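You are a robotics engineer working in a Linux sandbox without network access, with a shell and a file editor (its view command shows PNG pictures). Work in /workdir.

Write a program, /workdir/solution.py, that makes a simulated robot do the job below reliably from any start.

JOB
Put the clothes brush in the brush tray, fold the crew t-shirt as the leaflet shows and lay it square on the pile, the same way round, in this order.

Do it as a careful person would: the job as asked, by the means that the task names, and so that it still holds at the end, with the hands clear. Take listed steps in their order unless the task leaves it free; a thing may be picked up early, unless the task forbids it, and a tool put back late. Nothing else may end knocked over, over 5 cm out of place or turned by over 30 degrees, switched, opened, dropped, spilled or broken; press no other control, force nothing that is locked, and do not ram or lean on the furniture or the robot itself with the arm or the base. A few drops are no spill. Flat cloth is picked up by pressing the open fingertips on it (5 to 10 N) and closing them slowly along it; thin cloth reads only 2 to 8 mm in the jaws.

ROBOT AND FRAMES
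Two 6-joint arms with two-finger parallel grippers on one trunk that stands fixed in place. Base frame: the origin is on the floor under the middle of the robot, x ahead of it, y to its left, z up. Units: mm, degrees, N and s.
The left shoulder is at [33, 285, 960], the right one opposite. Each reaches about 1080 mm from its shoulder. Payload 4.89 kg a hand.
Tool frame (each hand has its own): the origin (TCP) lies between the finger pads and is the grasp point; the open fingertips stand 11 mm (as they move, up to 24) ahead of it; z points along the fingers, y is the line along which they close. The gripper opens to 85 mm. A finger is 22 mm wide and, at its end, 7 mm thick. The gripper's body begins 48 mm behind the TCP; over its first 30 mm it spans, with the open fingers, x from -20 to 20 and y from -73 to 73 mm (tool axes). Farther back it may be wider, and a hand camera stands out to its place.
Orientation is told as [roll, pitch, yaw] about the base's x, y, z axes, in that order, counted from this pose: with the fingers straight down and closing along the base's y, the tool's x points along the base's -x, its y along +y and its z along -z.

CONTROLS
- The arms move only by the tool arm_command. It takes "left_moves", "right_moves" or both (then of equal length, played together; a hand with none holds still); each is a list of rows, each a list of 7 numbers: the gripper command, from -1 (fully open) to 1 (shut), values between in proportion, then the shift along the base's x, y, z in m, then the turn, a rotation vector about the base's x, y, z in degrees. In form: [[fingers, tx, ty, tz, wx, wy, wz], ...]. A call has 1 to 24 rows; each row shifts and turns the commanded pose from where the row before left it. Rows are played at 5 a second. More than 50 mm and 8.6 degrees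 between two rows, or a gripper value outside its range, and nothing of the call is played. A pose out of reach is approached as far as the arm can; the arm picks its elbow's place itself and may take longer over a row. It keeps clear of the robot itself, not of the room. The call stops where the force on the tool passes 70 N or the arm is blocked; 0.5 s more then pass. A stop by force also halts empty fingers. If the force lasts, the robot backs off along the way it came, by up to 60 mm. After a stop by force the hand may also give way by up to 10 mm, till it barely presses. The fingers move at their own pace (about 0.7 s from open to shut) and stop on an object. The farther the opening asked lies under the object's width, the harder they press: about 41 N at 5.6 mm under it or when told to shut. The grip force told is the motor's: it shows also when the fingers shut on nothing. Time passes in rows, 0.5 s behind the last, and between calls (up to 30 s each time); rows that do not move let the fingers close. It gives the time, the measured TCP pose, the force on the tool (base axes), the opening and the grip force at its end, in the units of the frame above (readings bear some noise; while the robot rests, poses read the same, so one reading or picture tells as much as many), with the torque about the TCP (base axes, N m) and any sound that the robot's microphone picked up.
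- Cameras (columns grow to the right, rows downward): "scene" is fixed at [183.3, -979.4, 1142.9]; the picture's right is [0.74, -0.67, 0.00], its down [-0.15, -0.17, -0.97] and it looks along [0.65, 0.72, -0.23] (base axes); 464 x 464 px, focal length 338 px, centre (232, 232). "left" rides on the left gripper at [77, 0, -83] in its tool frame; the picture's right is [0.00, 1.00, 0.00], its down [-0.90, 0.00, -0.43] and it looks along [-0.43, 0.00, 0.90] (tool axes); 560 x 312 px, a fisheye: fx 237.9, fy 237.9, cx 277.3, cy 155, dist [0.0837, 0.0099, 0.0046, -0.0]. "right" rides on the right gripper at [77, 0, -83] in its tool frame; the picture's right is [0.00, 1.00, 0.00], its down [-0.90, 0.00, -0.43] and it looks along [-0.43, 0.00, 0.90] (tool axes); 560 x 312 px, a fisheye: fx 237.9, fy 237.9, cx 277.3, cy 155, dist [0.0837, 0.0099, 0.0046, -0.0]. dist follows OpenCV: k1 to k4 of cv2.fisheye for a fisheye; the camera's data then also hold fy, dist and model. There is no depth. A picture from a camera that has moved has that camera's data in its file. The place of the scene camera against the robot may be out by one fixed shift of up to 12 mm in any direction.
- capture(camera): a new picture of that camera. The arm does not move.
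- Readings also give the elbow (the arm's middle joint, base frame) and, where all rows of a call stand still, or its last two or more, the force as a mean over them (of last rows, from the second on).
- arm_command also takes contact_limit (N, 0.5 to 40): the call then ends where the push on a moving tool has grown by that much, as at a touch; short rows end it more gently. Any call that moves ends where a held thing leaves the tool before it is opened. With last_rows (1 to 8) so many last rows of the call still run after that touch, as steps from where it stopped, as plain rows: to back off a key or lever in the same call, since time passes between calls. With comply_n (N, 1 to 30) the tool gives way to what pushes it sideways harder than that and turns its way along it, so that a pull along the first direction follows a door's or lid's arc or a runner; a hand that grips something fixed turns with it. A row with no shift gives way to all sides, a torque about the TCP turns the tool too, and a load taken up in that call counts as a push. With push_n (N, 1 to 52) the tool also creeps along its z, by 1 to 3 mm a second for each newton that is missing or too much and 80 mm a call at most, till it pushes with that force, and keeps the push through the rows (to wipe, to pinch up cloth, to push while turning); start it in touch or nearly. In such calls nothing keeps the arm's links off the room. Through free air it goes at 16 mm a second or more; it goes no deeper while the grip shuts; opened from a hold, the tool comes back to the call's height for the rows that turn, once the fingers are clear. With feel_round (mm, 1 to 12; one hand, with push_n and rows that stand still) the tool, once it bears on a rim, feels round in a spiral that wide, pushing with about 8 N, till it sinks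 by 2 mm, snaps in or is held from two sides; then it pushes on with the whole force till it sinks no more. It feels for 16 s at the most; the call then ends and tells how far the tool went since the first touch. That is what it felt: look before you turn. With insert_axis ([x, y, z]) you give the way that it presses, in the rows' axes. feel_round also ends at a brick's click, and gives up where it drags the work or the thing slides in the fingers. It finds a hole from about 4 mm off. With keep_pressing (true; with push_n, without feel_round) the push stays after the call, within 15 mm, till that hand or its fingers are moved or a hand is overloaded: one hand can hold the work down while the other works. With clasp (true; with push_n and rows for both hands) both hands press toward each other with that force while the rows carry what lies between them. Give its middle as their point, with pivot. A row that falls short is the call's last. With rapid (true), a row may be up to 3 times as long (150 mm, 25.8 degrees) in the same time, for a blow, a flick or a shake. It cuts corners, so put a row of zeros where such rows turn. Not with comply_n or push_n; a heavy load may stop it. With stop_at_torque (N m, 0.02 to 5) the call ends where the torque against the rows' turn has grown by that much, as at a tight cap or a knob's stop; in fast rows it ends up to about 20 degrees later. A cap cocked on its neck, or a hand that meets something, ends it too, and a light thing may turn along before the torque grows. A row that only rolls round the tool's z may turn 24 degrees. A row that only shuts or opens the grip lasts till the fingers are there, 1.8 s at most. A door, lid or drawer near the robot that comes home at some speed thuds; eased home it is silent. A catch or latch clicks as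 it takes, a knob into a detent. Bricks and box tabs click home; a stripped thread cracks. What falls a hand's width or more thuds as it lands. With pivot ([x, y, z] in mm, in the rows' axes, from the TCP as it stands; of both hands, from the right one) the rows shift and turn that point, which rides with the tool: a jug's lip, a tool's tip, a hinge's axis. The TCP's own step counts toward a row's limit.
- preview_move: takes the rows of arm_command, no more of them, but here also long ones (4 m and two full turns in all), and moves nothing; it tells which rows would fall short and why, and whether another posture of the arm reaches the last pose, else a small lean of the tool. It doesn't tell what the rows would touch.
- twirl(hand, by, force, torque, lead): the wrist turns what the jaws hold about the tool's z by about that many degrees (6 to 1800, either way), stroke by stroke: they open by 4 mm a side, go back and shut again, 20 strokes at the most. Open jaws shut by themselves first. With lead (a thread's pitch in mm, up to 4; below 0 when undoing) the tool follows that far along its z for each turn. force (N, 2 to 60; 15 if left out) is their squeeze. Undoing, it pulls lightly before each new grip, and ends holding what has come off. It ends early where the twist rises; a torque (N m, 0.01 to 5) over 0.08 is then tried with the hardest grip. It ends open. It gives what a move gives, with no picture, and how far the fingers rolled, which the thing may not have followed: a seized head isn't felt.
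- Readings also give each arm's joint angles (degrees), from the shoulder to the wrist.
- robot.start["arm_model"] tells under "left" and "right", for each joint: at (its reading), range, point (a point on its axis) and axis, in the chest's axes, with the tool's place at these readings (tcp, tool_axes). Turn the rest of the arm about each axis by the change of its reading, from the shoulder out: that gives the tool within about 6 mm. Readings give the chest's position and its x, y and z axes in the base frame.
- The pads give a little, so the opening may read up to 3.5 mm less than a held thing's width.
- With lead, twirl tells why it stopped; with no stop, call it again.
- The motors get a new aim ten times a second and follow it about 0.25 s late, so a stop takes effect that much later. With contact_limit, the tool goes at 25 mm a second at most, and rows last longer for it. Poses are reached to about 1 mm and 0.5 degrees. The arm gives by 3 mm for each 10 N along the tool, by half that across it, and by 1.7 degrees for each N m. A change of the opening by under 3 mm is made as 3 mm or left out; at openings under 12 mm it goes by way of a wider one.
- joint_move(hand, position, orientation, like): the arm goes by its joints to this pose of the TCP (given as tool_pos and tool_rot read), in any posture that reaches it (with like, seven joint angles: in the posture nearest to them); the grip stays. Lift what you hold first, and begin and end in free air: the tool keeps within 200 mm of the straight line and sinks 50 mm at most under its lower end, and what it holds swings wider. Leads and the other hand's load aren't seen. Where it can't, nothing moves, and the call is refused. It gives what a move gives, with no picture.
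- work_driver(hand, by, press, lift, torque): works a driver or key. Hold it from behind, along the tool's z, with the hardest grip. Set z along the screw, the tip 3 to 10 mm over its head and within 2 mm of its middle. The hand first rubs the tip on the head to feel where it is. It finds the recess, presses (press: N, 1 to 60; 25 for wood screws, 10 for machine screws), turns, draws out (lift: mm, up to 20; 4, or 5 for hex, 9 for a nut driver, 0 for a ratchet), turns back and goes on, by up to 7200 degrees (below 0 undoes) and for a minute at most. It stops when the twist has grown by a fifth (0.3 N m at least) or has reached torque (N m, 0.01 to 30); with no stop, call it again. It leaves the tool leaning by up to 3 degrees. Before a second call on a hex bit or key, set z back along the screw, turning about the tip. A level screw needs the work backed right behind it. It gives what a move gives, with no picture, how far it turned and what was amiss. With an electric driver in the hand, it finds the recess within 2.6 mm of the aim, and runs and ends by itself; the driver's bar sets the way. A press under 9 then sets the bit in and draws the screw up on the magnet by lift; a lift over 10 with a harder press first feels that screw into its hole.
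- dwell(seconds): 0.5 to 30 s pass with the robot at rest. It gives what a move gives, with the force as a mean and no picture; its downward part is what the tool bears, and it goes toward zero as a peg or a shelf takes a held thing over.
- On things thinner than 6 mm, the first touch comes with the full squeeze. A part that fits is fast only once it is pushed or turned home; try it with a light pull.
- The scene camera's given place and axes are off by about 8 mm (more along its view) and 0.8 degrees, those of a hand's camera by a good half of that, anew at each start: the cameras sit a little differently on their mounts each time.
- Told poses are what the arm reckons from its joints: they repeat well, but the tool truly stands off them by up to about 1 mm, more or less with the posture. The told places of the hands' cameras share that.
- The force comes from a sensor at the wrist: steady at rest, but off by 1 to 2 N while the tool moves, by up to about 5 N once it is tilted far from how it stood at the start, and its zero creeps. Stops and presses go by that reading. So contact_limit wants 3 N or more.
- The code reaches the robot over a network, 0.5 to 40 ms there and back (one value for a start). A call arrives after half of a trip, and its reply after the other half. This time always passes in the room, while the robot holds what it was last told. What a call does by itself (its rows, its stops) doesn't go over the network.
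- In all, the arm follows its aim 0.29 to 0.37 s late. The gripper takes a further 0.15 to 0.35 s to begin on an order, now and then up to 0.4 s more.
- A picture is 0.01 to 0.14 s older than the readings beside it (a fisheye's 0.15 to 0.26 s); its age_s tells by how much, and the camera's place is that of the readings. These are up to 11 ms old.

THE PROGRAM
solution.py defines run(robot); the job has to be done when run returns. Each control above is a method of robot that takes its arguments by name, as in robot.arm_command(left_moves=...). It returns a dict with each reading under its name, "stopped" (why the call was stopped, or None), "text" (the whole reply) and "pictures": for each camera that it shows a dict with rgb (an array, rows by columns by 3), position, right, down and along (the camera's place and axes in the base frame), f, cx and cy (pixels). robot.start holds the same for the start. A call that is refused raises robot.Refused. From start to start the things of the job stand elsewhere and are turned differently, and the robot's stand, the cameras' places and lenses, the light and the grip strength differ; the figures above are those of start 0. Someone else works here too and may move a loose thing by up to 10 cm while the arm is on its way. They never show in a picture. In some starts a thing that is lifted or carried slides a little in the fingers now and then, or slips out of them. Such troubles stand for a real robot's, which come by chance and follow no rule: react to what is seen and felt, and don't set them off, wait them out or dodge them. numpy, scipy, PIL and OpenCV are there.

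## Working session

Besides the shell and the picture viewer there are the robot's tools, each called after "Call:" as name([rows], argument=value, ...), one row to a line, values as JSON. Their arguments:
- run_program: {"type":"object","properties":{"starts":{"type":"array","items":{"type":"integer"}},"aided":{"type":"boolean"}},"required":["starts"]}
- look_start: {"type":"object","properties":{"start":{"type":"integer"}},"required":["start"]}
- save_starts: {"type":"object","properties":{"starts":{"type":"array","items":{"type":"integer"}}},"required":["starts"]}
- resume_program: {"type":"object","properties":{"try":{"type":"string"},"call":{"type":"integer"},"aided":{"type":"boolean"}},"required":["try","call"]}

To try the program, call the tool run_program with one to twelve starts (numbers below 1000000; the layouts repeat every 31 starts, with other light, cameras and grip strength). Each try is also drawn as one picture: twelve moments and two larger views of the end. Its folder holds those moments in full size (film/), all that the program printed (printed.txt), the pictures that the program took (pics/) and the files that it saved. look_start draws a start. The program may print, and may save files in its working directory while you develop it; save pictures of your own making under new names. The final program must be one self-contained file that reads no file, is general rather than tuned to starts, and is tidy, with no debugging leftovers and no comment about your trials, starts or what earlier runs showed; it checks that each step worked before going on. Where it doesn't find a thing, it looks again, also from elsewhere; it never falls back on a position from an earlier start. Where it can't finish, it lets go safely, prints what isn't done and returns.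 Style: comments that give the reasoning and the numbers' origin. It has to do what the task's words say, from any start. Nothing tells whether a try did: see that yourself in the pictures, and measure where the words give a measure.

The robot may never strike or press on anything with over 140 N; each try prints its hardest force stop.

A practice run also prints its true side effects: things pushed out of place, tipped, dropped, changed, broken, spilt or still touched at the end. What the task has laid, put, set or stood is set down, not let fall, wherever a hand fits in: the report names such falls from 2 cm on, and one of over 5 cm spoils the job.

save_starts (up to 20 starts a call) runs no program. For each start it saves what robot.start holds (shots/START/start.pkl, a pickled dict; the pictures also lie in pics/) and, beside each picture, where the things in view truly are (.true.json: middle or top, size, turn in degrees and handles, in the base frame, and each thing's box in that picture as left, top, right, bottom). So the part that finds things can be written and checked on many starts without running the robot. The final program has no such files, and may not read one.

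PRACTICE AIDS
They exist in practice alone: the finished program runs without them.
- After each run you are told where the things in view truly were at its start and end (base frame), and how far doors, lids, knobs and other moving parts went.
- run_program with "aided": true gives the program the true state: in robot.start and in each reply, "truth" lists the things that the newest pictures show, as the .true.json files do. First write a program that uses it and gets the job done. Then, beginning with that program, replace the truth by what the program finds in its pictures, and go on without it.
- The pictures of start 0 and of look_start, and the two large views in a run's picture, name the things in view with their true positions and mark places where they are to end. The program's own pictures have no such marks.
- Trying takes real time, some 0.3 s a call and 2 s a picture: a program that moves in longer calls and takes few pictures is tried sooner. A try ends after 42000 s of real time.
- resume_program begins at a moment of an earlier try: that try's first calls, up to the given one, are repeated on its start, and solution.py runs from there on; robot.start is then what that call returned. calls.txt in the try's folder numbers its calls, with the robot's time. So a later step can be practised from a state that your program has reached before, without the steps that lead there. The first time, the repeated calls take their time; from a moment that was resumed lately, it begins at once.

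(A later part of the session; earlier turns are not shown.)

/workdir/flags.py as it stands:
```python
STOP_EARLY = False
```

View /workdir/v/a.png

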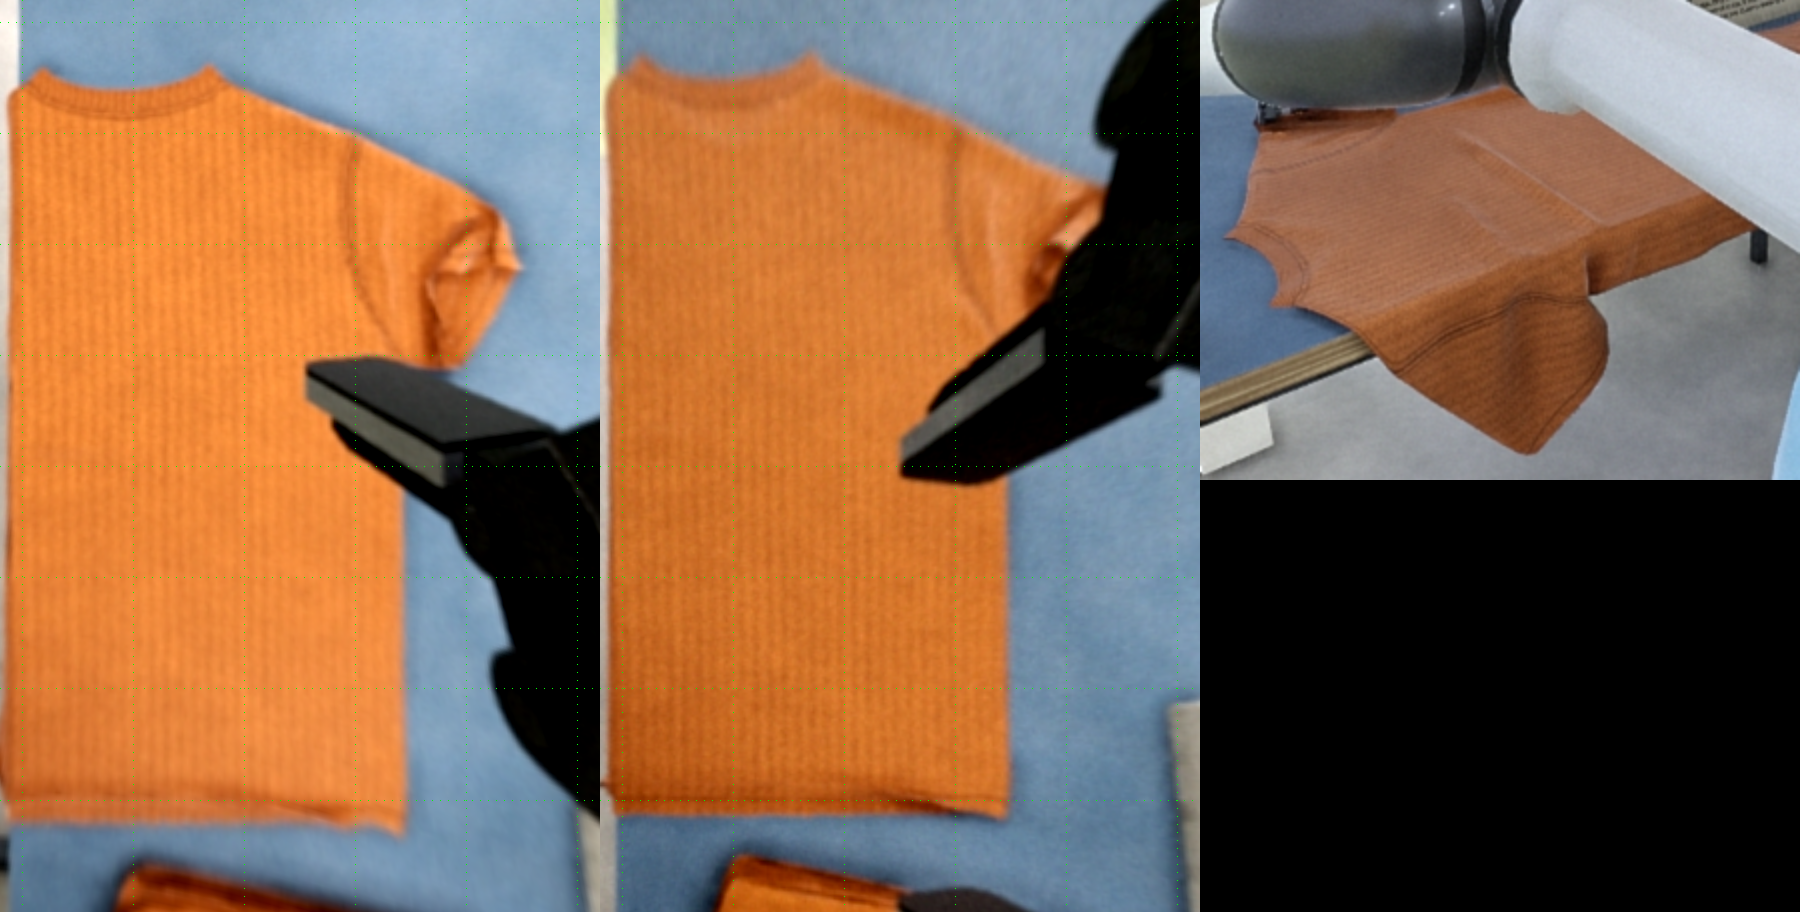

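View /workdir/v/b.png

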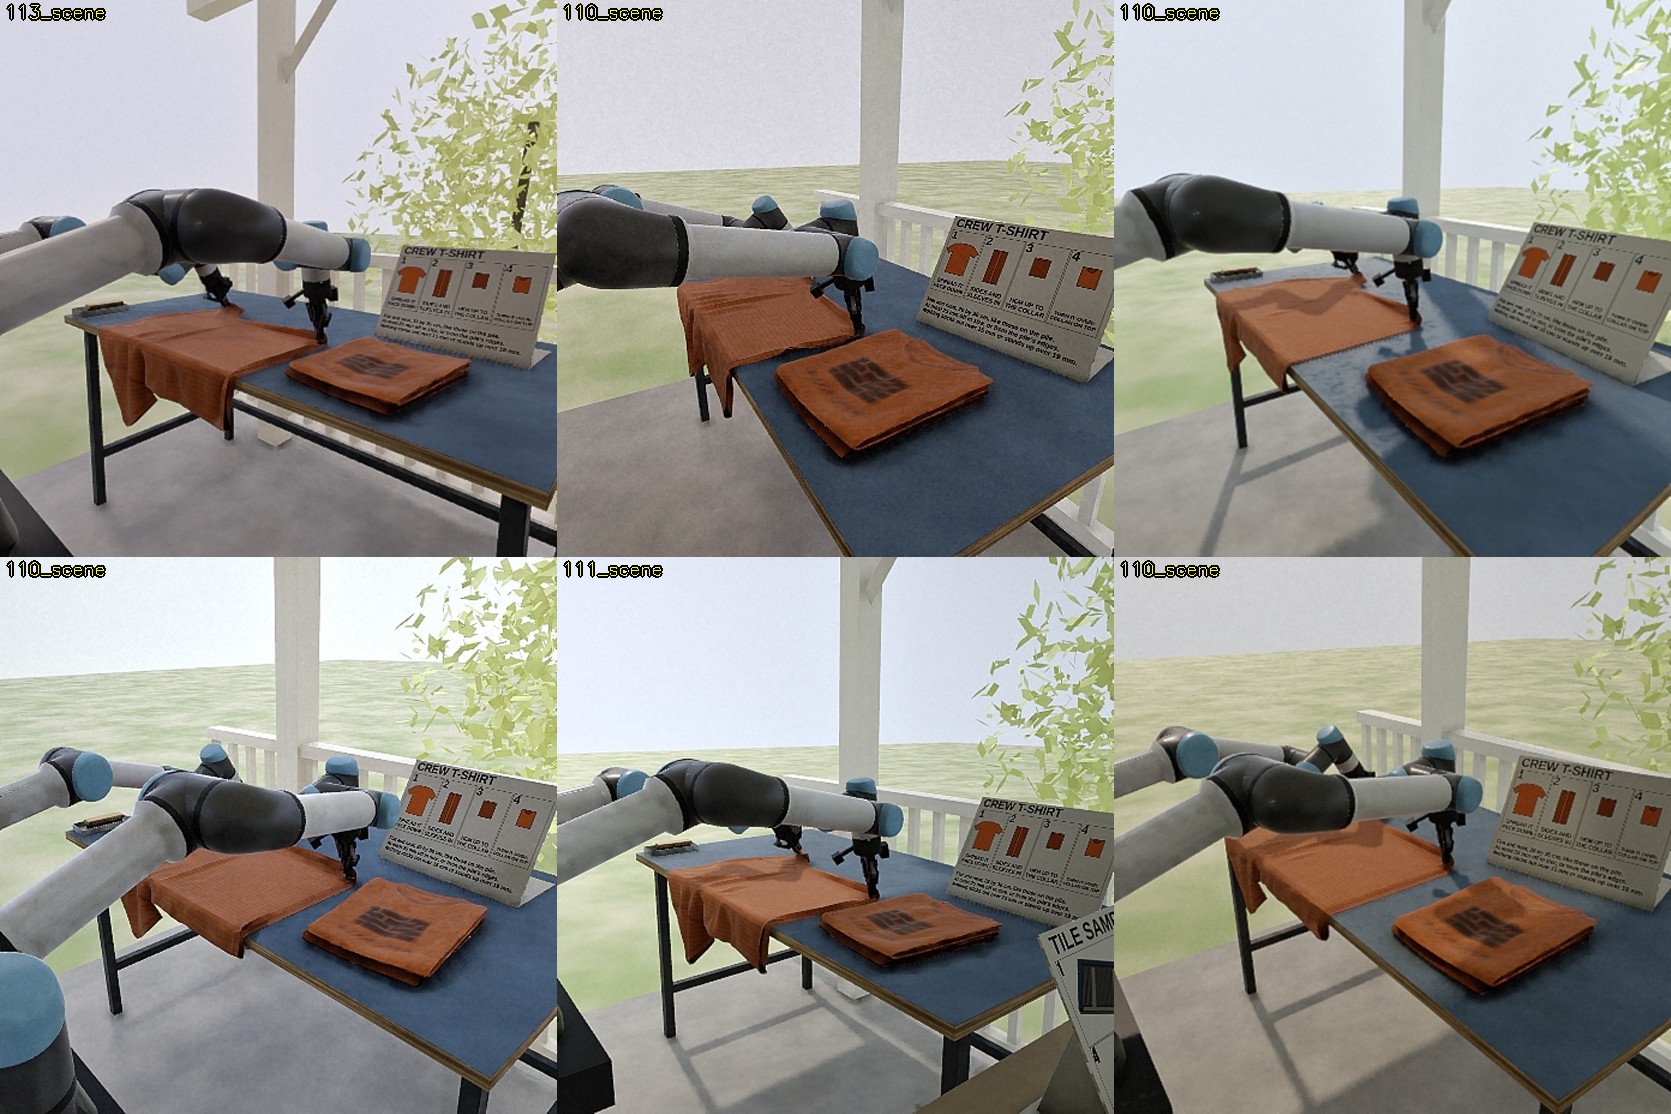

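```bash
cd /workdir && wc -l core.py arms.py find.py dev.py flags.py job.py stubs.py && cat job.py
```

```text
  165 core.py
  168 arms.py
  228 find.py
   20 dev.py
    1 flags.py
  592 job.py
   34 stubs.py
 1208 total


# ---------------------------------------------------------------- the job

WIDTH, FOLDED_LENGTH = 284.0, 360.0
CUFF, HEM = (322, 153), (188, 680)
REST = {'left': (vec(560, 560, 1080), tool(), 85), 'right': (vec(560, -620, 1080), tool(), 85)}
OTHER = {'left': 'right', 'right': 'left'}
UP = vec(0, 0, 1)


def mirrored(point, a, b):
    d = (b - a) / np.linalg.norm(b - a)
    return 2 * (a + d * ((point - a) @ d)) - point


def sink(turn, gap):
    """How far the lowest corner of the fingertips lies under their middle."""
    return 11 * abs(turn[2, 0]) + (gap / 2 + 5) * abs(turn[2, 1]) + (13 * (gap / 85) ** 2.5 - 2) * turn[2, 2]


class Spot:
    """Where and how a hand comes down on cloth; rim is the cloth's edge there as (point, outward direction)."""

    def __init__(self, place, turn, gap, layers, floor=TABLE, rim=None, force=6.5):
        self.turn, self.gap, self.rim, self.force = turn, gap, rim, force
        self.level = floor + 1.5 * layers
        self.tip = at(place, floor + sink(turn, gap) + (0.9 * layers - 1) * (rim is None))


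def bite(hand, point, inward, depth, gap, layers, yaw, least=0):
    """A pinch across the cloth's edge, the inner finger landing depth inside it."""
    place = point + heading(inward) * (depth - gap / 2)
    turn = leaning(hand, at(place, TABLE), yaw, (yaw + 90) % 180 - 90, least)
    if depth > gap + 3:
        spot = Spot(place, turn, gap, layers)
    else:
        spot = Spot(place, swung(turn, math.degrees(0.8 * layers / gap), inward), gap, layers, rim=True)
    spot.rim, spot.lean = (point, -heading(inward)), round(math.degrees(math.acos(min(-turn[2, 2], 1))))
    return spot


class Job:
    def __init__(self, robot):
        self.arms = Arms(robot)
        self.tray = None

    # ---- looking

    def look(self, *ways, **poses):
        self.arms.move(*ways, poses, {hand: () for hand in poses})
        return [self.arms.picture(hand) for hand in poses]

    def overview(self, *ways, left=380, right=-300, back=0):
        return self.look(*ways, left=eye_at(vec(600 - back, left, 1290), 0, 7.5), right=eye_at(vec(600 - back, right, 1290), 0, 7.5))

    def search(self, what, finder):
        for place in ({}, dict(left=520, right=-480), dict(left=220, right=-180, back=50)):
            found = finder(self.overview(**place))
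            if found is not None:
                return found
        raise GiveUp(what + ' not found')

    def survey(self):
        eyes = {'left': vec(600, 380, 1290), 'right': vec(600, -300, 1290)}
        turned = self.look(left=eye_at(eyes['left'], -90, 7.5), right=eye_at(eyes['right'], 90, 7.5))
        tilted = self.look(left=eye_at(eyes['left'], 0, 7.5, -40), right=eye_at(eyes['right'], 0, 7.5, 40))
        for hand, *pictures in zip(HANDS, self.overview(), turned, tilted):
            self.arms.mount[hand] = mount_error(*pictures)
        self.edge, self.left_end = self.search('table', find_table)
        self.tray = self.search('tray', self.see_tray)
        log('mount', *[m.round(2).tolist() for m in self.arms.mount.values()], 'table', self.edge, self.left_end)

    def locate_pile(self):
        self.see_pile(self.search('pile', lambda pictures: find_pile(pictures[1:])))

    def view_pile(self, guess):
        for back in range(0, 150, 10):
            pose = eye_at(at(guess(0, 230 + back), 1230), 0, -8)
            if reaches('right', *pose[:2]):
                break
        return self.look(right=pose)[0]

    def see_pile(self, guess):
        self.pile_view = self.view_pile(guess)
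        self.pile = fit_pile([self.pile_view], guess) or self.search('pile', find_pile)
        log('pile', self.pile(0, 181), self.pile.angle); logtruth(self.arms, 'folded')

    def see_print(self, guess):
        """The laid shirt's frame, by the print on its chest."""
        picture = self.view_pile(guess)
        fit_stack(picture, guess)
        frame, match = find_chest(picture, self.print_patch, guess, PILE_TOP + 16)
        log('print', frame(0, 181), frame.angle, 'match', round(match, 2)); logtruth(self.arms)
        if match < 0.5:
            raise GiveUp("the shirt's print does not show on the pile")
        return frame

    # ---- brush and tray

    def see_tray(self, pictures):
        return find_tray(pictures, self.edge, self.left_end, self.tray.angle if self.tray else 90)

    def look_into_tray(self):
        """The tray, seen from straight above, and whether the brush lies in it."""
        for _ in range(3):
            pictures = self.look(left=eye_at(at(self.tray.centre, 1060), 0, -10))
            tray, before = self.see_tray(pictures), self.tray
            self.tray = tray or self.search('tray', self.see_tray)
            if tray and np.linalg.norm(tray.centre - before.centre) < 45:
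                break
        brush = find_brush(pictures, self.edge)
        log('tray', self.tray.centre, self.tray.angle, self.tray.size, 'brush', brush); logtruth(self.arms, 'brush')
        if not brush:
            return False
        ends = brush[0][:2] + np.outer([1, -1], heading(brush[1])) * BRUSH_SIZE[0] / 2 - self.tray.centre
        return np.all(np.abs(ends @ np.transpose([heading(self.tray.angle), heading(self.tray.angle + 90)])) < (90, 30))

    def stow_brush(self):
        def nearest_brush(pictures):
            found = find_brush(pictures, self.edge)
            return found and (*found, pictures)

        for _ in range(7):
            top, angle, pictures = self.search('brush', nearest_brush)
            log('brush', top, angle); logtruth(self.arms, 'brush')
            hand = 'left' if stretch('left', top - 25 * UP, tool(angle)) < 816 else 'right'
            if not self.take_brush(hand, top, angle):
                continue
            if hand == 'left':
                self.brush_into_tray()
            else:
                self.set_brush_down(hand, self.free_spot(pictures), 0, TABLE)
            self.arms.move({hand: (at(self.arms.tip(hand), TABLE + 150),)}, {hand: (None, None, 85)})
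            if hand == 'left' and self.look_into_tray():
                return
        raise GiveUp('the brush is not in the tray')

    def take_brush(self, hand, top, angle):
        arms = self.arms
        arms.go(**{OTHER[hand]: REST[OTHER[hand]]})
        for _ in range(3):
            hover = top + 108 * UP
            found = find_brush(self.look(**{hand: (hover, leaning(hand, hover, angle), 85)}), self.edge)
            if not found:
                return False
            moved = np.linalg.norm(found[0] - top)
            top, angle = found
            if moved < 20:
                break
        arms.go(**{hand: (top + 10 * UP, leaning(hand, top, angle), 70)})
        stop = arms.go(**{hand: (top - 24 * UP,)}, contact_limit=8)
        if not stop:
            arms.go(**{hand: (None, None, 0)})
        rep(arms, 'brush grip')
        if stop or not self.holds_brush(hand):
            arms.move({hand: (None, None, 75)}, {hand: (top + 80 * UP,)})
            return False
        self.above_foot = arms.tip(hand)[2] - (top[2] - BRUSH_HEIGHT)
        arms.go(**{hand: (at(arms.tip(hand), max(top[2] + 10, TABLE + 100)),)}, step=30)
        return self.holds_brush(hand)

    def holds_brush(self, hand):
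        return 28 < self.arms.gap(hand) < 50

    def free_spot(self, pictures):
        """The clearest bit of table, for the brush lying along x, that both hands reach."""
        room = CELL * cv2.distanceTransform(np.uint8(plan_view(pictures, TABLE)[0] < 0.2), cv2.DIST_L2, 5)
        room = cv2.erode(room, np.ones((int(80 / CELL), 1)))[::4, ::4]
        for index in np.argsort(-room, axis=None):
            spot = GRID[::4, ::4].reshape(-1, 2)[index]
            if room.flat[index] < 26:
                break
            if spot[0] < 900 and abs(spot[1]) < 330 and all(stretch(hand, at(spot, TABLE + 10), tool()) < 808 for hand in HANDS):
                return spot
        raise GiveUp('no free place to pass the brush to the left hand')

    def set_brush_down(self, hand, spot, angle, floor):
        arms = self.arms
        down = at(spot, floor + self.above_foot)
        arms.move({hand: (at(spot, arms.tip(hand)[2]), tool(angle))}, {hand: (down + 30 * UP,)})
        if self.holds_brush(hand):
            arms.go(**{hand: (down - 14 * UP,)}, step=3.2, contact_limit=4)
        rep(arms, 'brush down')
        arms.move({hand: (None, None, 56)})

    def brush_into_tray(self):
        for offset in (vec(40, -200, 200), vec(0, -240, 300), vec(60, -130, 330)):
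            tray = self.see_tray(self.look(left=(at(self.tray.centre, TABLE) + offset, tool())))
            if tray or not self.holds_brush('left'):
                break
        self.tray = tray or self.tray
        log('tray', self.tray.centre, self.tray.angle)
        if self.holds_brush('left'):
            self.set_brush_down('left', self.tray.centre - 10 * heading(self.tray.angle), self.tray.angle - 180, TABLE + 4)

    def shift_tray(self, centre, angle):
        """Drag the tray, just seen from above, by the end wall that it had on its left."""
        arms = self.arms

        def grip(centre, angle, up=0):
            return {'left': (at(centre + heading(angle) * (TRAY_SIZE[0] / 2 + outward), TABLE + 10 + up), tool(angle - 90))}

        for outward in (0, 4, -3, 8, 0):
            tray = self.tray
            if np.linalg.norm(centre - tray.centre) + abs(angle - tray.angle) < 18:
                return
            arms.move({'left': (*grip(tray.centre, tray.angle, 60)['left'], 21)}, grip(tray.centre, tray.angle, 22))
            if not arms.move(grip(tray.centre, tray.angle), contact_limit=5):
                arms.go(left=(None, None, 0))
                rep(arms, 'tray grip')
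                if 1 < arms.gap('left') < 10:
                    clear = grip(vec(self.edge + 115, self.left_end - 150), min(angle, tray.angle), 2)
                    arms.move(*[clear] * (abs(angle - tray.angle) > 45), grip(centre, angle, 2))
                    tray.centre, tray.angle = centre.copy(), angle
            arms.move({'left': (None, None, 21)}, {'left': (arms.tip('left') + 60 * UP,)})
            self.look_into_tray()
        raise GiveUp('the tray would not move')

    # ---- handling cloth

    def press(self, spots):
        """Open fingertips onto the cloth. spots: hand -> Spot."""
        arms = self.arms
        tips = {hand: spot.tip.copy() for hand, spot in spots.items()}
        arms.move({hand: (tips[hand] + 80 * UP, spot.turn, spot.gap) for hand, spot in spots.items()},
                  {hand: (tips[hand] + 35 * UP,) for hand in spots}, {hand: () for hand in spots}, batch=10)
        zero = {hand: arms.force(hand)[2] for hand in spots}
        for hand, spot in spots.items():
            if spot.rim:
                point, out = spot.rim
                offsets = edge_offsets(arms.picture(hand), point + np.outer([-4, 0, 4], [out[1], -out[0]]),
                                       np.tile(out, (3, 1)), spot.level, 18)
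                log('  rim', hand, offsets)
                if np.isfinite(offsets).any():
                    tips[hand][:2] += np.nanmedian(offsets) * out
        arms.move({hand: (tips[hand] + 9 * UP,) for hand in spots}, {hand: (tips[hand],) for hand in spots})
        for _ in range(5):
            short = {hand: spot.force - (arms.force(hand)[2] - zero[hand]) for hand, spot in spots.items() if spot.force}
            rep(arms, '  press')
            if all(-0.55 < value / spots[hand].force < 0.35 for hand, value in short.items()):
                break
            arms.go(**{hand: (arms.tip(hand) - np.clip(0.42 * value, -3, 2.7) * UP,) for hand, value in short.items()})

    def pinch(self, spots, closer=0.0, lift=14):
        arms = self.arms
        todo = dict(spots)
        for attempt in range(2):
            self.press(todo)
            for hand in todo: arms.picture(hand)
            shifts = {hand: at(heading(bearing(arms.tip(OTHER[hand]) - arms.tip(hand))) * closer * (len(todo) == 2), 1.6) for hand in todo}
            arms.go(**{hand: (arms.tip(hand) + shifts[hand], None, 0) for hand in todo})
            rep(arms, '  shut')
            arms.move({hand: (arms.tip(hand) + 3 * UP,) for hand in todo}, {hand: (arms.tip(hand) + lift * UP,) for hand in todo})
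            rep(arms, '  pinched')
            self.peek(*spots)
            todo = {hand: spots[hand] for hand in todo if arms.gap(hand) < 0.8}
            if not todo:
                return
            for spot in todo.values():
                if spot.rim:
                    spot.tip[:2] -= 14 * spot.rim[1]
                    spot.rim = None
                spot.gap = max(spot.gap, 40)
        raise GiveUp('the cloth would not come up')

    def let_go(self, *hands, gap=34, onward=vec(0, 0)):
        arms = self.arms
        rep(arms, '  before letting go'); self.peek(*hands)
        ways = [{hand: (None, None, gap) for hand in hands}]
        if onward.any():
            ways.append({hand: (arms.tip(hand) + at(onward, -5.0),) for hand in hands})
            ways[-1]['step'] = 20
        ways.append({hand: (arms.tip(hand) + at(onward, 35.0) - 45 * arms.turn(hand)[:, 2],) for hand in hands})
        arms.move(*ways)

    def peek(self, *hands):
        for hand in hands:
            self.arms.picture(hand)
        scene(self.arms)

    def fit(self, pictures, outline, guess, doubt, z):
        p, _, miss = fit_outline(pictures, outline, guess, doubt, z, hidden=lambda xy: over(self.pile, xy, 15) | (xy[:, 0] < self.edge + 8))
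        log('  guess', np.array(guess, float)); log('  FIT  ', p, 'seen', np.isfinite(miss).mean().round(2), 'good', np.mean(np.abs(miss) < 6).round(2))
        rep(self.arms, '  measured'); scene(self.arms)
        return p

    def measure(self, outline, guess, doubt, z):
        middle = Frame(*guess[:3])
        pictures = self.overview(left=max(middle(0, 60)[1], 120), right=min(middle(0, 600)[1], middle(0, 60)[1] - 440, 0))
        return self.fit(pictures, outline, guess, doubt, z)

    def pile_side(self):
        return self.pile(-PILE_WIDTH / 2, vec(0, PILE_LENGTH))[:, 1].max()

    # ---- folding

    def spread(self):
        arms, edge = self.arms, self.edge
        heap = self.search('shirt', lambda pictures: find_heap(pictures, self.pile))
        middle = (heap.min(0) + heap.max(0)) / 2
        for back, side in ((225, 0), (190, 40), (260, -40)):
            eyes = [vec(heap[:, 0].max() - back, middle[1] + side + y, 1080) for y in (200, -170)]
            pictures = self.look(left=eye_at(eyes[0], 0, 7.5), right=eye_at(eyes[1], 0, 7.5))
            necks = [neck for picture in pictures if (neck := find_neck([picture], self.pile))]
            log('necks', [(n.origin, round(n.angle, 1)) for n in necks])
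            if necks:
                break
        else:
            raise GiveUp("the shirt's collar was not found")
< truncated lines 320-346 >
...'left': 90, 'right': -30}
        halfway = {hand: (arms.tip(hand) + tips[hand]) / 2 for hand in HANDS}
        arms.move(*[{hand: (way[hand], leaning(hand, way[hand], yaws[hand])) for hand in HANDS} for way in (halfway, tips)], step=36)
        rep(arms, 'far'); self.peek('left')
        frame = Frame.about(far, CUFF, 90)
        gap, sweep, tilt = V['release']
        middle, end = {}, {}
        for hand, travel, yaw, toward, least in (('left', 368, 90, 0, tilt), ('right', 130, -60, 15, 40)):
            goal = tips[hand] + (-travel, 0, 5 if hand == 'left' else 2)
            middle[hand] = ((tips[hand] + goal) / 2 + 0.36 * travel * UP, tool(yaw, least, toward) if hand == 'left' else None)
            end[hand] = (goal, leaning(hand, goal, yaw, toward, least))
        arms.move(middle, end, step=38)
        rep(arms, '  before letting go'); self.peek(*HANDS)
        onward = {'left': vec(-sweep, 0), 'right': vec(-40, 0)}
        arms.move({'left': (None, None, gap), 'right': (None, None, 24)},
                  {**{hand: (arms.tip(hand) + at(onward[hand], -5.0),) for hand in HANDS}, 'step': 20},
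                  {hand: (arms.tip(hand) + at(onward[hand], 35.0) - 45 * arms.turn(hand)[:, 2],) for hand in HANDS})
        return self.measure(spread_outline, [*frame.origin, 90, 140, 140, -239, 686, 8, 0], [30, 30, 5, 25, 25, 3, 8, 3, 3], TABLE + 6)

    def slide(self, frame, goal, points):
        """Press on the cloth at two of its points and slide it from one frame to the other."""
        arms, spots, ends = self.arms, {}, {}
        spin = Rotation.from_euler('z', goal.angle - frame.angle, degrees=True).as_matrix()
        for hand, point in points.items():
            places = frame(*point), goal(*point)
            farther = int(np.argmax([np.linalg.norm(place - BASE[hand][:2]) for place in places]))
            yaw = bearing(places[farther] - BASE[hand][:2]) + (8 if hand == 'left' else -8)
            turn = leaning(hand, at(places[farther], TABLE + 5), yaw, yaw)
            spots[hand] = Spot(places[0], spin.T @ turn if farther else turn, 30, 4, force=5.5)
        self.press(spots)
        arms.move({hand: (at(goal(*point), arms.tip(hand)[2]), spin @ arms.turn(hand)) for hand, point in points.items()}, step=32, batch=7)
        rep(arms, '  slid')
        arms.go(**{hand: (arms.tip(hand) + (-25, 0, 70),) for hand in HANDS})

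    def push_far(self, p):
        """Slide the shirt away until its near sleeve and hem corner lie on the table."""
        frame = Frame(*p[:3])
        far_top, far_hem, near_hem, length, du, dv = p[3:]
        points = {'left': (far_top - V['inside'], 95), 'right': (far_hem - 30, length - 50)}
        corner = vec(self.edge + 30, 0)
        for angle in np.arange(86, 70, -0.25):
            goal = Frame.about(corner, (near_hem, length), angle)
            goal.origin[1] += frame(far_hem, length)[1] - goal(far_hem, length)[1] + 10
            if (goal(-TOP_EDGE[-1][0] - du, TOP_EDGE[-1][1])[0] > self.edge + 24
                    or stretch('left', at(goal(*points['left']), TABLE + 10), tool(6, 36, 6)) > 798):
                break
        log('  goal', goal.origin, goal.angle)
        self.slide(frame, goal, points)
        return self.measure(spread_outline, [*goal.origin, goal.angle, *p[3:]], [30, 30, 4, 8, 8, 12, 10, 12, 12], TABLE + 6)

    def fold_near_side(self, p):
        arms, frame = self.arms, Frame(*p[:3])
        far_top, far_hem, near_hem, length, du, dv = p[3:]
        near_top = np.clip(0.6 * far_top - 1.6 * WIDTH / 2, -152, -128)
        near_end = np.clip(far_hem - far_top + near_top, -168, -118)
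        line = frame(near_top, 37), frame(near_end, length)
        gap, depth, room, tilt, sweep = 40, 30, 8, 20, 45
        inward = frame.angle - 90
        rims = {'left': frame(-TOP_EDGE[-1][0] - du + 2, TOP_EDGE[-1][1] + dv + 5), 'right': frame(near_hem, length - 18)}
        yaws = {'left': frame.angle - 180, 'right': frame.angle}
        spots, goals = {}, {}
        for hand, more, beyond in (('left', 8, -10), ('right', 0, -12)):
            deep = max(depth + more, self.edge + room + gap - rims[hand][0])
            spots[hand] = bite(hand, rims[hand], inward, deep, gap, 2, yaws[hand])
            if rims[hand][0] < self.edge + 12:
                spots[hand].rim = None
            goals[hand] = at(mirrored(rims[hand] + deep * frame.across, *line) + beyond * frame.across, TABLE + 25)
            log('  rim', rims[hand], 'deep', deep)
        log('  near', near_top, near_end)
        self.pinch(spots)
        middle, end = {}, {}
        for hand in HANDS:
            start, goal = arms.tip(hand), goals[hand]
            end[hand] = (goal, leaning(hand, goal, yaws[hand], inward, least=-tilt))
            middle[hand] = ((start + goal) / 2 + 0.36 * np.linalg.norm(goal - start) * UP, tool(yaws[hand]))
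        arms.move(middle, end, step=38)
        self.let_go(*HANDS, gap=26, onward=sweep * frame.across)
        return self.measure(folded_outline, [*p[:3], far_top, far_hem, near_top, near_end, length, length],
                            [20, 20, 3, 8, 8, 25, 25, 8, 8], TABLE + 9)

    def draw_near(self, p):
        frame = Frame(*p[:3])
        far_top, far_end, near_top, near_end, far_length, length = p[3:]
        skew = math.degrees(math.atan2(near_top - near_end, length))
        collar_y = max(min(self.left_end - 122, self.edge - 45), self.pile_side() + 10 + max(far_length, length))
        goal = Frame(self.edge + 16 - near_top, collar_y, 90 + skew)
        self.slide(frame, goal, {'left': (near_top + 22, 85), 'right': (near_end + 22, length - 45)})
        return self.measure(folded_outline, [*goal.origin, goal.angle, *p[3:]], [30, 30, 4, 8, 8, 12, 12, 8, 8], TABLE + 9)

    def pinch_end(self, p, gap, depth, layers, inset=24):
        """Pinch the end opposite the collar at both sides. Returns the cloth's points at the fingertips and the hands' leans."""
        frame = Frame(*p[:3])
        _, far_end, _, near_end, far_length, near_length = p[3:]
        inset = min(inset, (far_end - near_end - 280) / 2 + inset)
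        inward = bearing(frame(far_end, far_length) - frame(near_end, near_length)) + 90
        far = bite('left', frame(far_end - inset, far_length), inward, depth, gap, layers, inward - 90)
        vee = 6 + max(0, round(0.28 * (232 - (far_end - near_end - 2 * inset))))
        near = bite('right', frame(near_end + inset, near_length), inward, depth, gap, layers, inward - 90, least=far.lean + vee)
        log('  lean', far.lean, near.lean)
        self.pinch({'left': far, 'right': near})
        return ({hand: self.arms.tip(hand)[:2] + heading(inward) * gap / 2 for hand in HANDS},
                {'left': far.lean, 'right': near.lean})

    def fold_hem(self, p):
        arms, flat = self.arms, Frame(*p[:3])
        far_top, far_end, near_top, near_end, _, _ = p[3:]
        places, leans = self.pinch_end(p, 30, 24, 4)
        held = {hand: flat.of(place) for hand, place in places.items()}
        aside = (far_top + near_top - far_end - near_end) / 2
        crease = FOLDED_LENGTH + 4
        free = np.mean([v for _, v in held.values()]) - crease
        slide = max(flat(0, crease)[1] - 120, 25)
        frame = Frame(*flat(0, slide), flat.angle)
        log('  held', held, 'free', free, 'slide', slide)

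        def way(frame, along, height, part):
            poses = {}
            for hand, (u, v) in held.items():
                tip = at(frame(u + aside * part, crease + along * (v - crease)), TABLE + height)
                poses[hand] = (tip, pitched(hand, tip, frame.angle - 90, leans[hand], -25 * (part == 1)))
            return poses

        arms.move(way(frame, 160 / free, free - 5, 0.2), way(frame, 0, free - 5, 0.5), step=42, batch=10)
        rep(arms, 'apex')
        arms.move({hand: () for hand in HANDS})
        collar = np.transpose([(far_top, 110), *shoulders(far_top, near_top), (near_top, 110)])
        q, _, miss = fit_outline([arms.picture(hand) for hand in HANDS], lambda q: Frame(*q)(*collar),
                                 [*frame.origin, frame.angle], [15, 30, 3], TABLE + 6)
        log('  collar', frame.origin, frame.angle, q, np.mean(np.abs(miss) < 6).round(2)); scene(arms)
        if np.mean(np.abs(miss) < 6) > 0.4:
            frame = Frame(*q)
        arms.move(way(frame, -1, 32, 1), step=36, batch=10)
        self.let_go(*HANDS, gap=26, onward=35 * frame.up)
        far, near = (far_top + far_end) / 2, (near_top + near_end) / 2
        return self.measure(folded_outline, [*frame.origin, frame.angle, far_top, far, near_top, near, FOLDED_LENGTH, FOLDED_LENGTH],
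                            [15, 20, 3, 6, 10, 6, 10, 25, 25], TABLE + 13)

    # ---- the pile

    def push_pile(self, goal):
        """One stroke with the open fingers against the lower shirt. Returns where the pile should now lie."""
        arms, frame = self.arms, self.pile
        way, spin = goal(*PILE_MIDDLE) - frame(*PILE_MIDDLE), goal.angle - frame.angle
        side = max((-90, 0, 90), key=lambda side: heading(frame.angle + spin / 2 + side) @ way)
        inward = heading(frame.angle + spin / 2 + side)
        leftward = vec(-inward[1], inward[0])
        length = max(way @ inward, 2)
        slant = np.clip(1.15 * (way @ leftward) / length, -0.45, 0.45)
        depth = PILE_WIDTH / 2 if side else 368 - PILE_MIDDLE[1]
        aside = np.clip(depth * slant + 125 ** 2 * math.radians(spin) / length, -85, 85)

        def pose(part, back=0.0, up=0.0):
            angle = frame.angle + side + spin * part
            place = frame(*PILE_MIDDLE) + part * length * (inward + slant * leftward)
            place += aside * heading(angle - 90) - (depth + 4 + back) * heading(angle)
            turn = eased('right', at(place, TABLE + 5), tool(angle, 12, angle))
            return {'right': (at(place, TABLE + 2 + up + sink(turn, 85)), turn, 85)}

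        log('  stroke side', side, 'slant', round(slant, 2), 'aside', round(aside), 'way', way, 'spin', round(spin, 1))
        arms.move(pose(0, 24, 90), pose(0, 24))
        arms.move(pose(0), pose(0.5), pose(1), step=28, batch=8)
        rep(arms, '  pushed')
        arms.move(pose(1, 20), pose(1, 30, 100))
        return Frame.about(frame(*PILE_MIDDLE) + length * (inward + slant / 1.15 * leftward), PILE_MIDDLE, goal.angle)

    def bring_pile(self, p):
        crease_y = folded_outline(p)[:, 1].min()
        goal = Frame.about(vec(min(self.edge + 188, 805), min(crease_y - 205, -70)), PILE_MIDDLE, 5)
        log('goal', goal(0, 181))
        self.arms.go(left=REST['left'])
        self.see_pile(self.pile)
        self.pile_home = self.pile
        for _ in range(3):
            self.see_pile(self.push_pile(goal))
            if np.linalg.norm(self.pile(*PILE_MIDDLE) - goal(*PILE_MIDDLE)) < 45:
                break
        self.print_patch = chest(self.pile_view, self.pile, PILE_TOP, 0)
        return p

    def turn_over(self, p):
        arms, flat = self.arms, Frame(*p[:3])
        pile = Frame.about(self.pile(-7, PILE_MIDDLE[1] + 4), PILE_MIDDLE, self.pile.angle + 1)
        far_top, far_end, near_top, near_end, far_length, near_length = p[3:]
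        inset, toe = V['hang']
        length = (far_length + near_length) / 2
        top, bottom = flat((far_top + near_top) / 2, 37), flat((far_end + near_end) / 2, length)
        packet = Frame.about(top, (0, 37), bearing(top - bottom))
        places, leans = self.pinch_end(p, 40, 30, 8, inset)
        held = {hand: packet.of(place) for hand, place in places.items()}
        down = np.mean([v for _, v in held.values()])
        log('  held', held)

        def holding(place, yaw, height, pitch, upright=1, toed=1):
            poses = {}
            for hand, (u, v) in held.items():
                tip = at(place + u * heading(yaw) + (1 - upright) * (v - down) * heading(yaw + 90), height + upright * (v - down))
                poses[hand] = tip, pitched(hand, tip, yaw, leans[hand] - np.sign(u) * toe * toed, pitch)
            return poses

        clear, across = PILE_TOP + down + 46, pile.angle + 90
        lifted, end = packet(-70, down - 70), down + 29 + (365 - length) / 2
        arms.move(holding(packet(-20, down - 35), packet.angle - 90, TABLE + 190, 0), holding(lifted, packet.angle - 90, clear - 20, 0),
                  holding((lifted + pile(0, 130)) / 2, pile.angle + 45, clear, -22), holding(pile(0, -15), across, clear, -44), step=49, batch=12)
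        rep(arms, 'over the pile'); scene(arms)
        arms.move(holding(pile(0, 125), across, PILE_TOP + 250, -46), holding(pile(0, end - 25), across, PILE_TOP + 41, -50, 0, 0.4),
                  {**holding(pile(0, end), across, PILE_TOP + 16, -50, 0, 0), 'step': 20}, step=40, batch=12)
        self.let_go(*HANDS, gap=20)
        self.arms.go(left=REST['left'])
        pile = self.pile
        self.shirt = self.see_print(pile)
        log('  print at', pile.of(self.shirt(*PILE_MIDDLE)) - PILE_MIDDLE, self.shirt.angle - pile.angle); rep(arms, '  measured'); scene(arms)
        self.inspect()

    def return_pile(self, _):
        home = self.pile_home
        middle, skew = self.shirt.of(self.pile(*PILE_MIDDLE)), self.pile.angle - self.shirt.angle
        for _ in range(4):
            if np.linalg.norm(home(*PILE_MIDDLE) - self.pile(*PILE_MIDDLE)) + 3 * abs(home.angle - self.pile.angle) < 18:
                break
            shirt = self.see_print(self.push_pile(home))
            self.pile = Frame.about(shirt(*middle), PILE_MIDDLE, shirt.angle + skew)
            log('pile', self.pile(0, 181), self.pile.angle, 'home', home(0, 181), home.angle)
        rep(self.arms, 'returned'); scene(self.arms)

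    def inspect(self):
        for u, v, aside in ((-110, 290, -14), (110, 290, 14), (110, 130, 14), (-110, 130, -14)):
            self.look(right=eye_at(at(self.pile(u, v), 1060), self.pile.angle, 5, aside))
        log('inspected', self.arms.now['t'])


def variant(k):
    return dict(hang=((65, 8), (65, 4), (75, 8), (55, 8))[k % 4], release=((26, 45, 20), (45, 0, 20), (45, 35, 35))[k % 3], inside=(32, 32, 70)[k // 4 % 3])


V = variant(start_no() // 31 - 3 if start_no() > 92 else start_no())


def run(robot):
    job = Job(robot)
    log(V)
    try:
        job.survey()
        job.stow_brush()
        home = job.tray.centre.copy(), job.tray.angle
        job.shift_tray(vec(job.edge + 115, job.left_end - 50), 180)
        job.locate_pile()
        p = job.spread()
        for step in (job.push_far, job.fold_near_side, job.draw_near, job.fold_hem, job.bring_pile, job.turn_over, job.return_pile):
            log('==', step.__name__)
            p = step(p)
            if step == job.draw_near and max(abs(p[3] - 140), abs(p[4] - 140), abs(p[3] - p[5] - 284), abs(p[4] - p[6] - 284)) > 24:
                return log('stopped early')
        job.look_into_tray(); job.shift_tray(*home)
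        job.overview()
    except (GiveUp, robot.Refused) as trouble:
        print('Not done:', trouble); log('Not done:', trouble)
```

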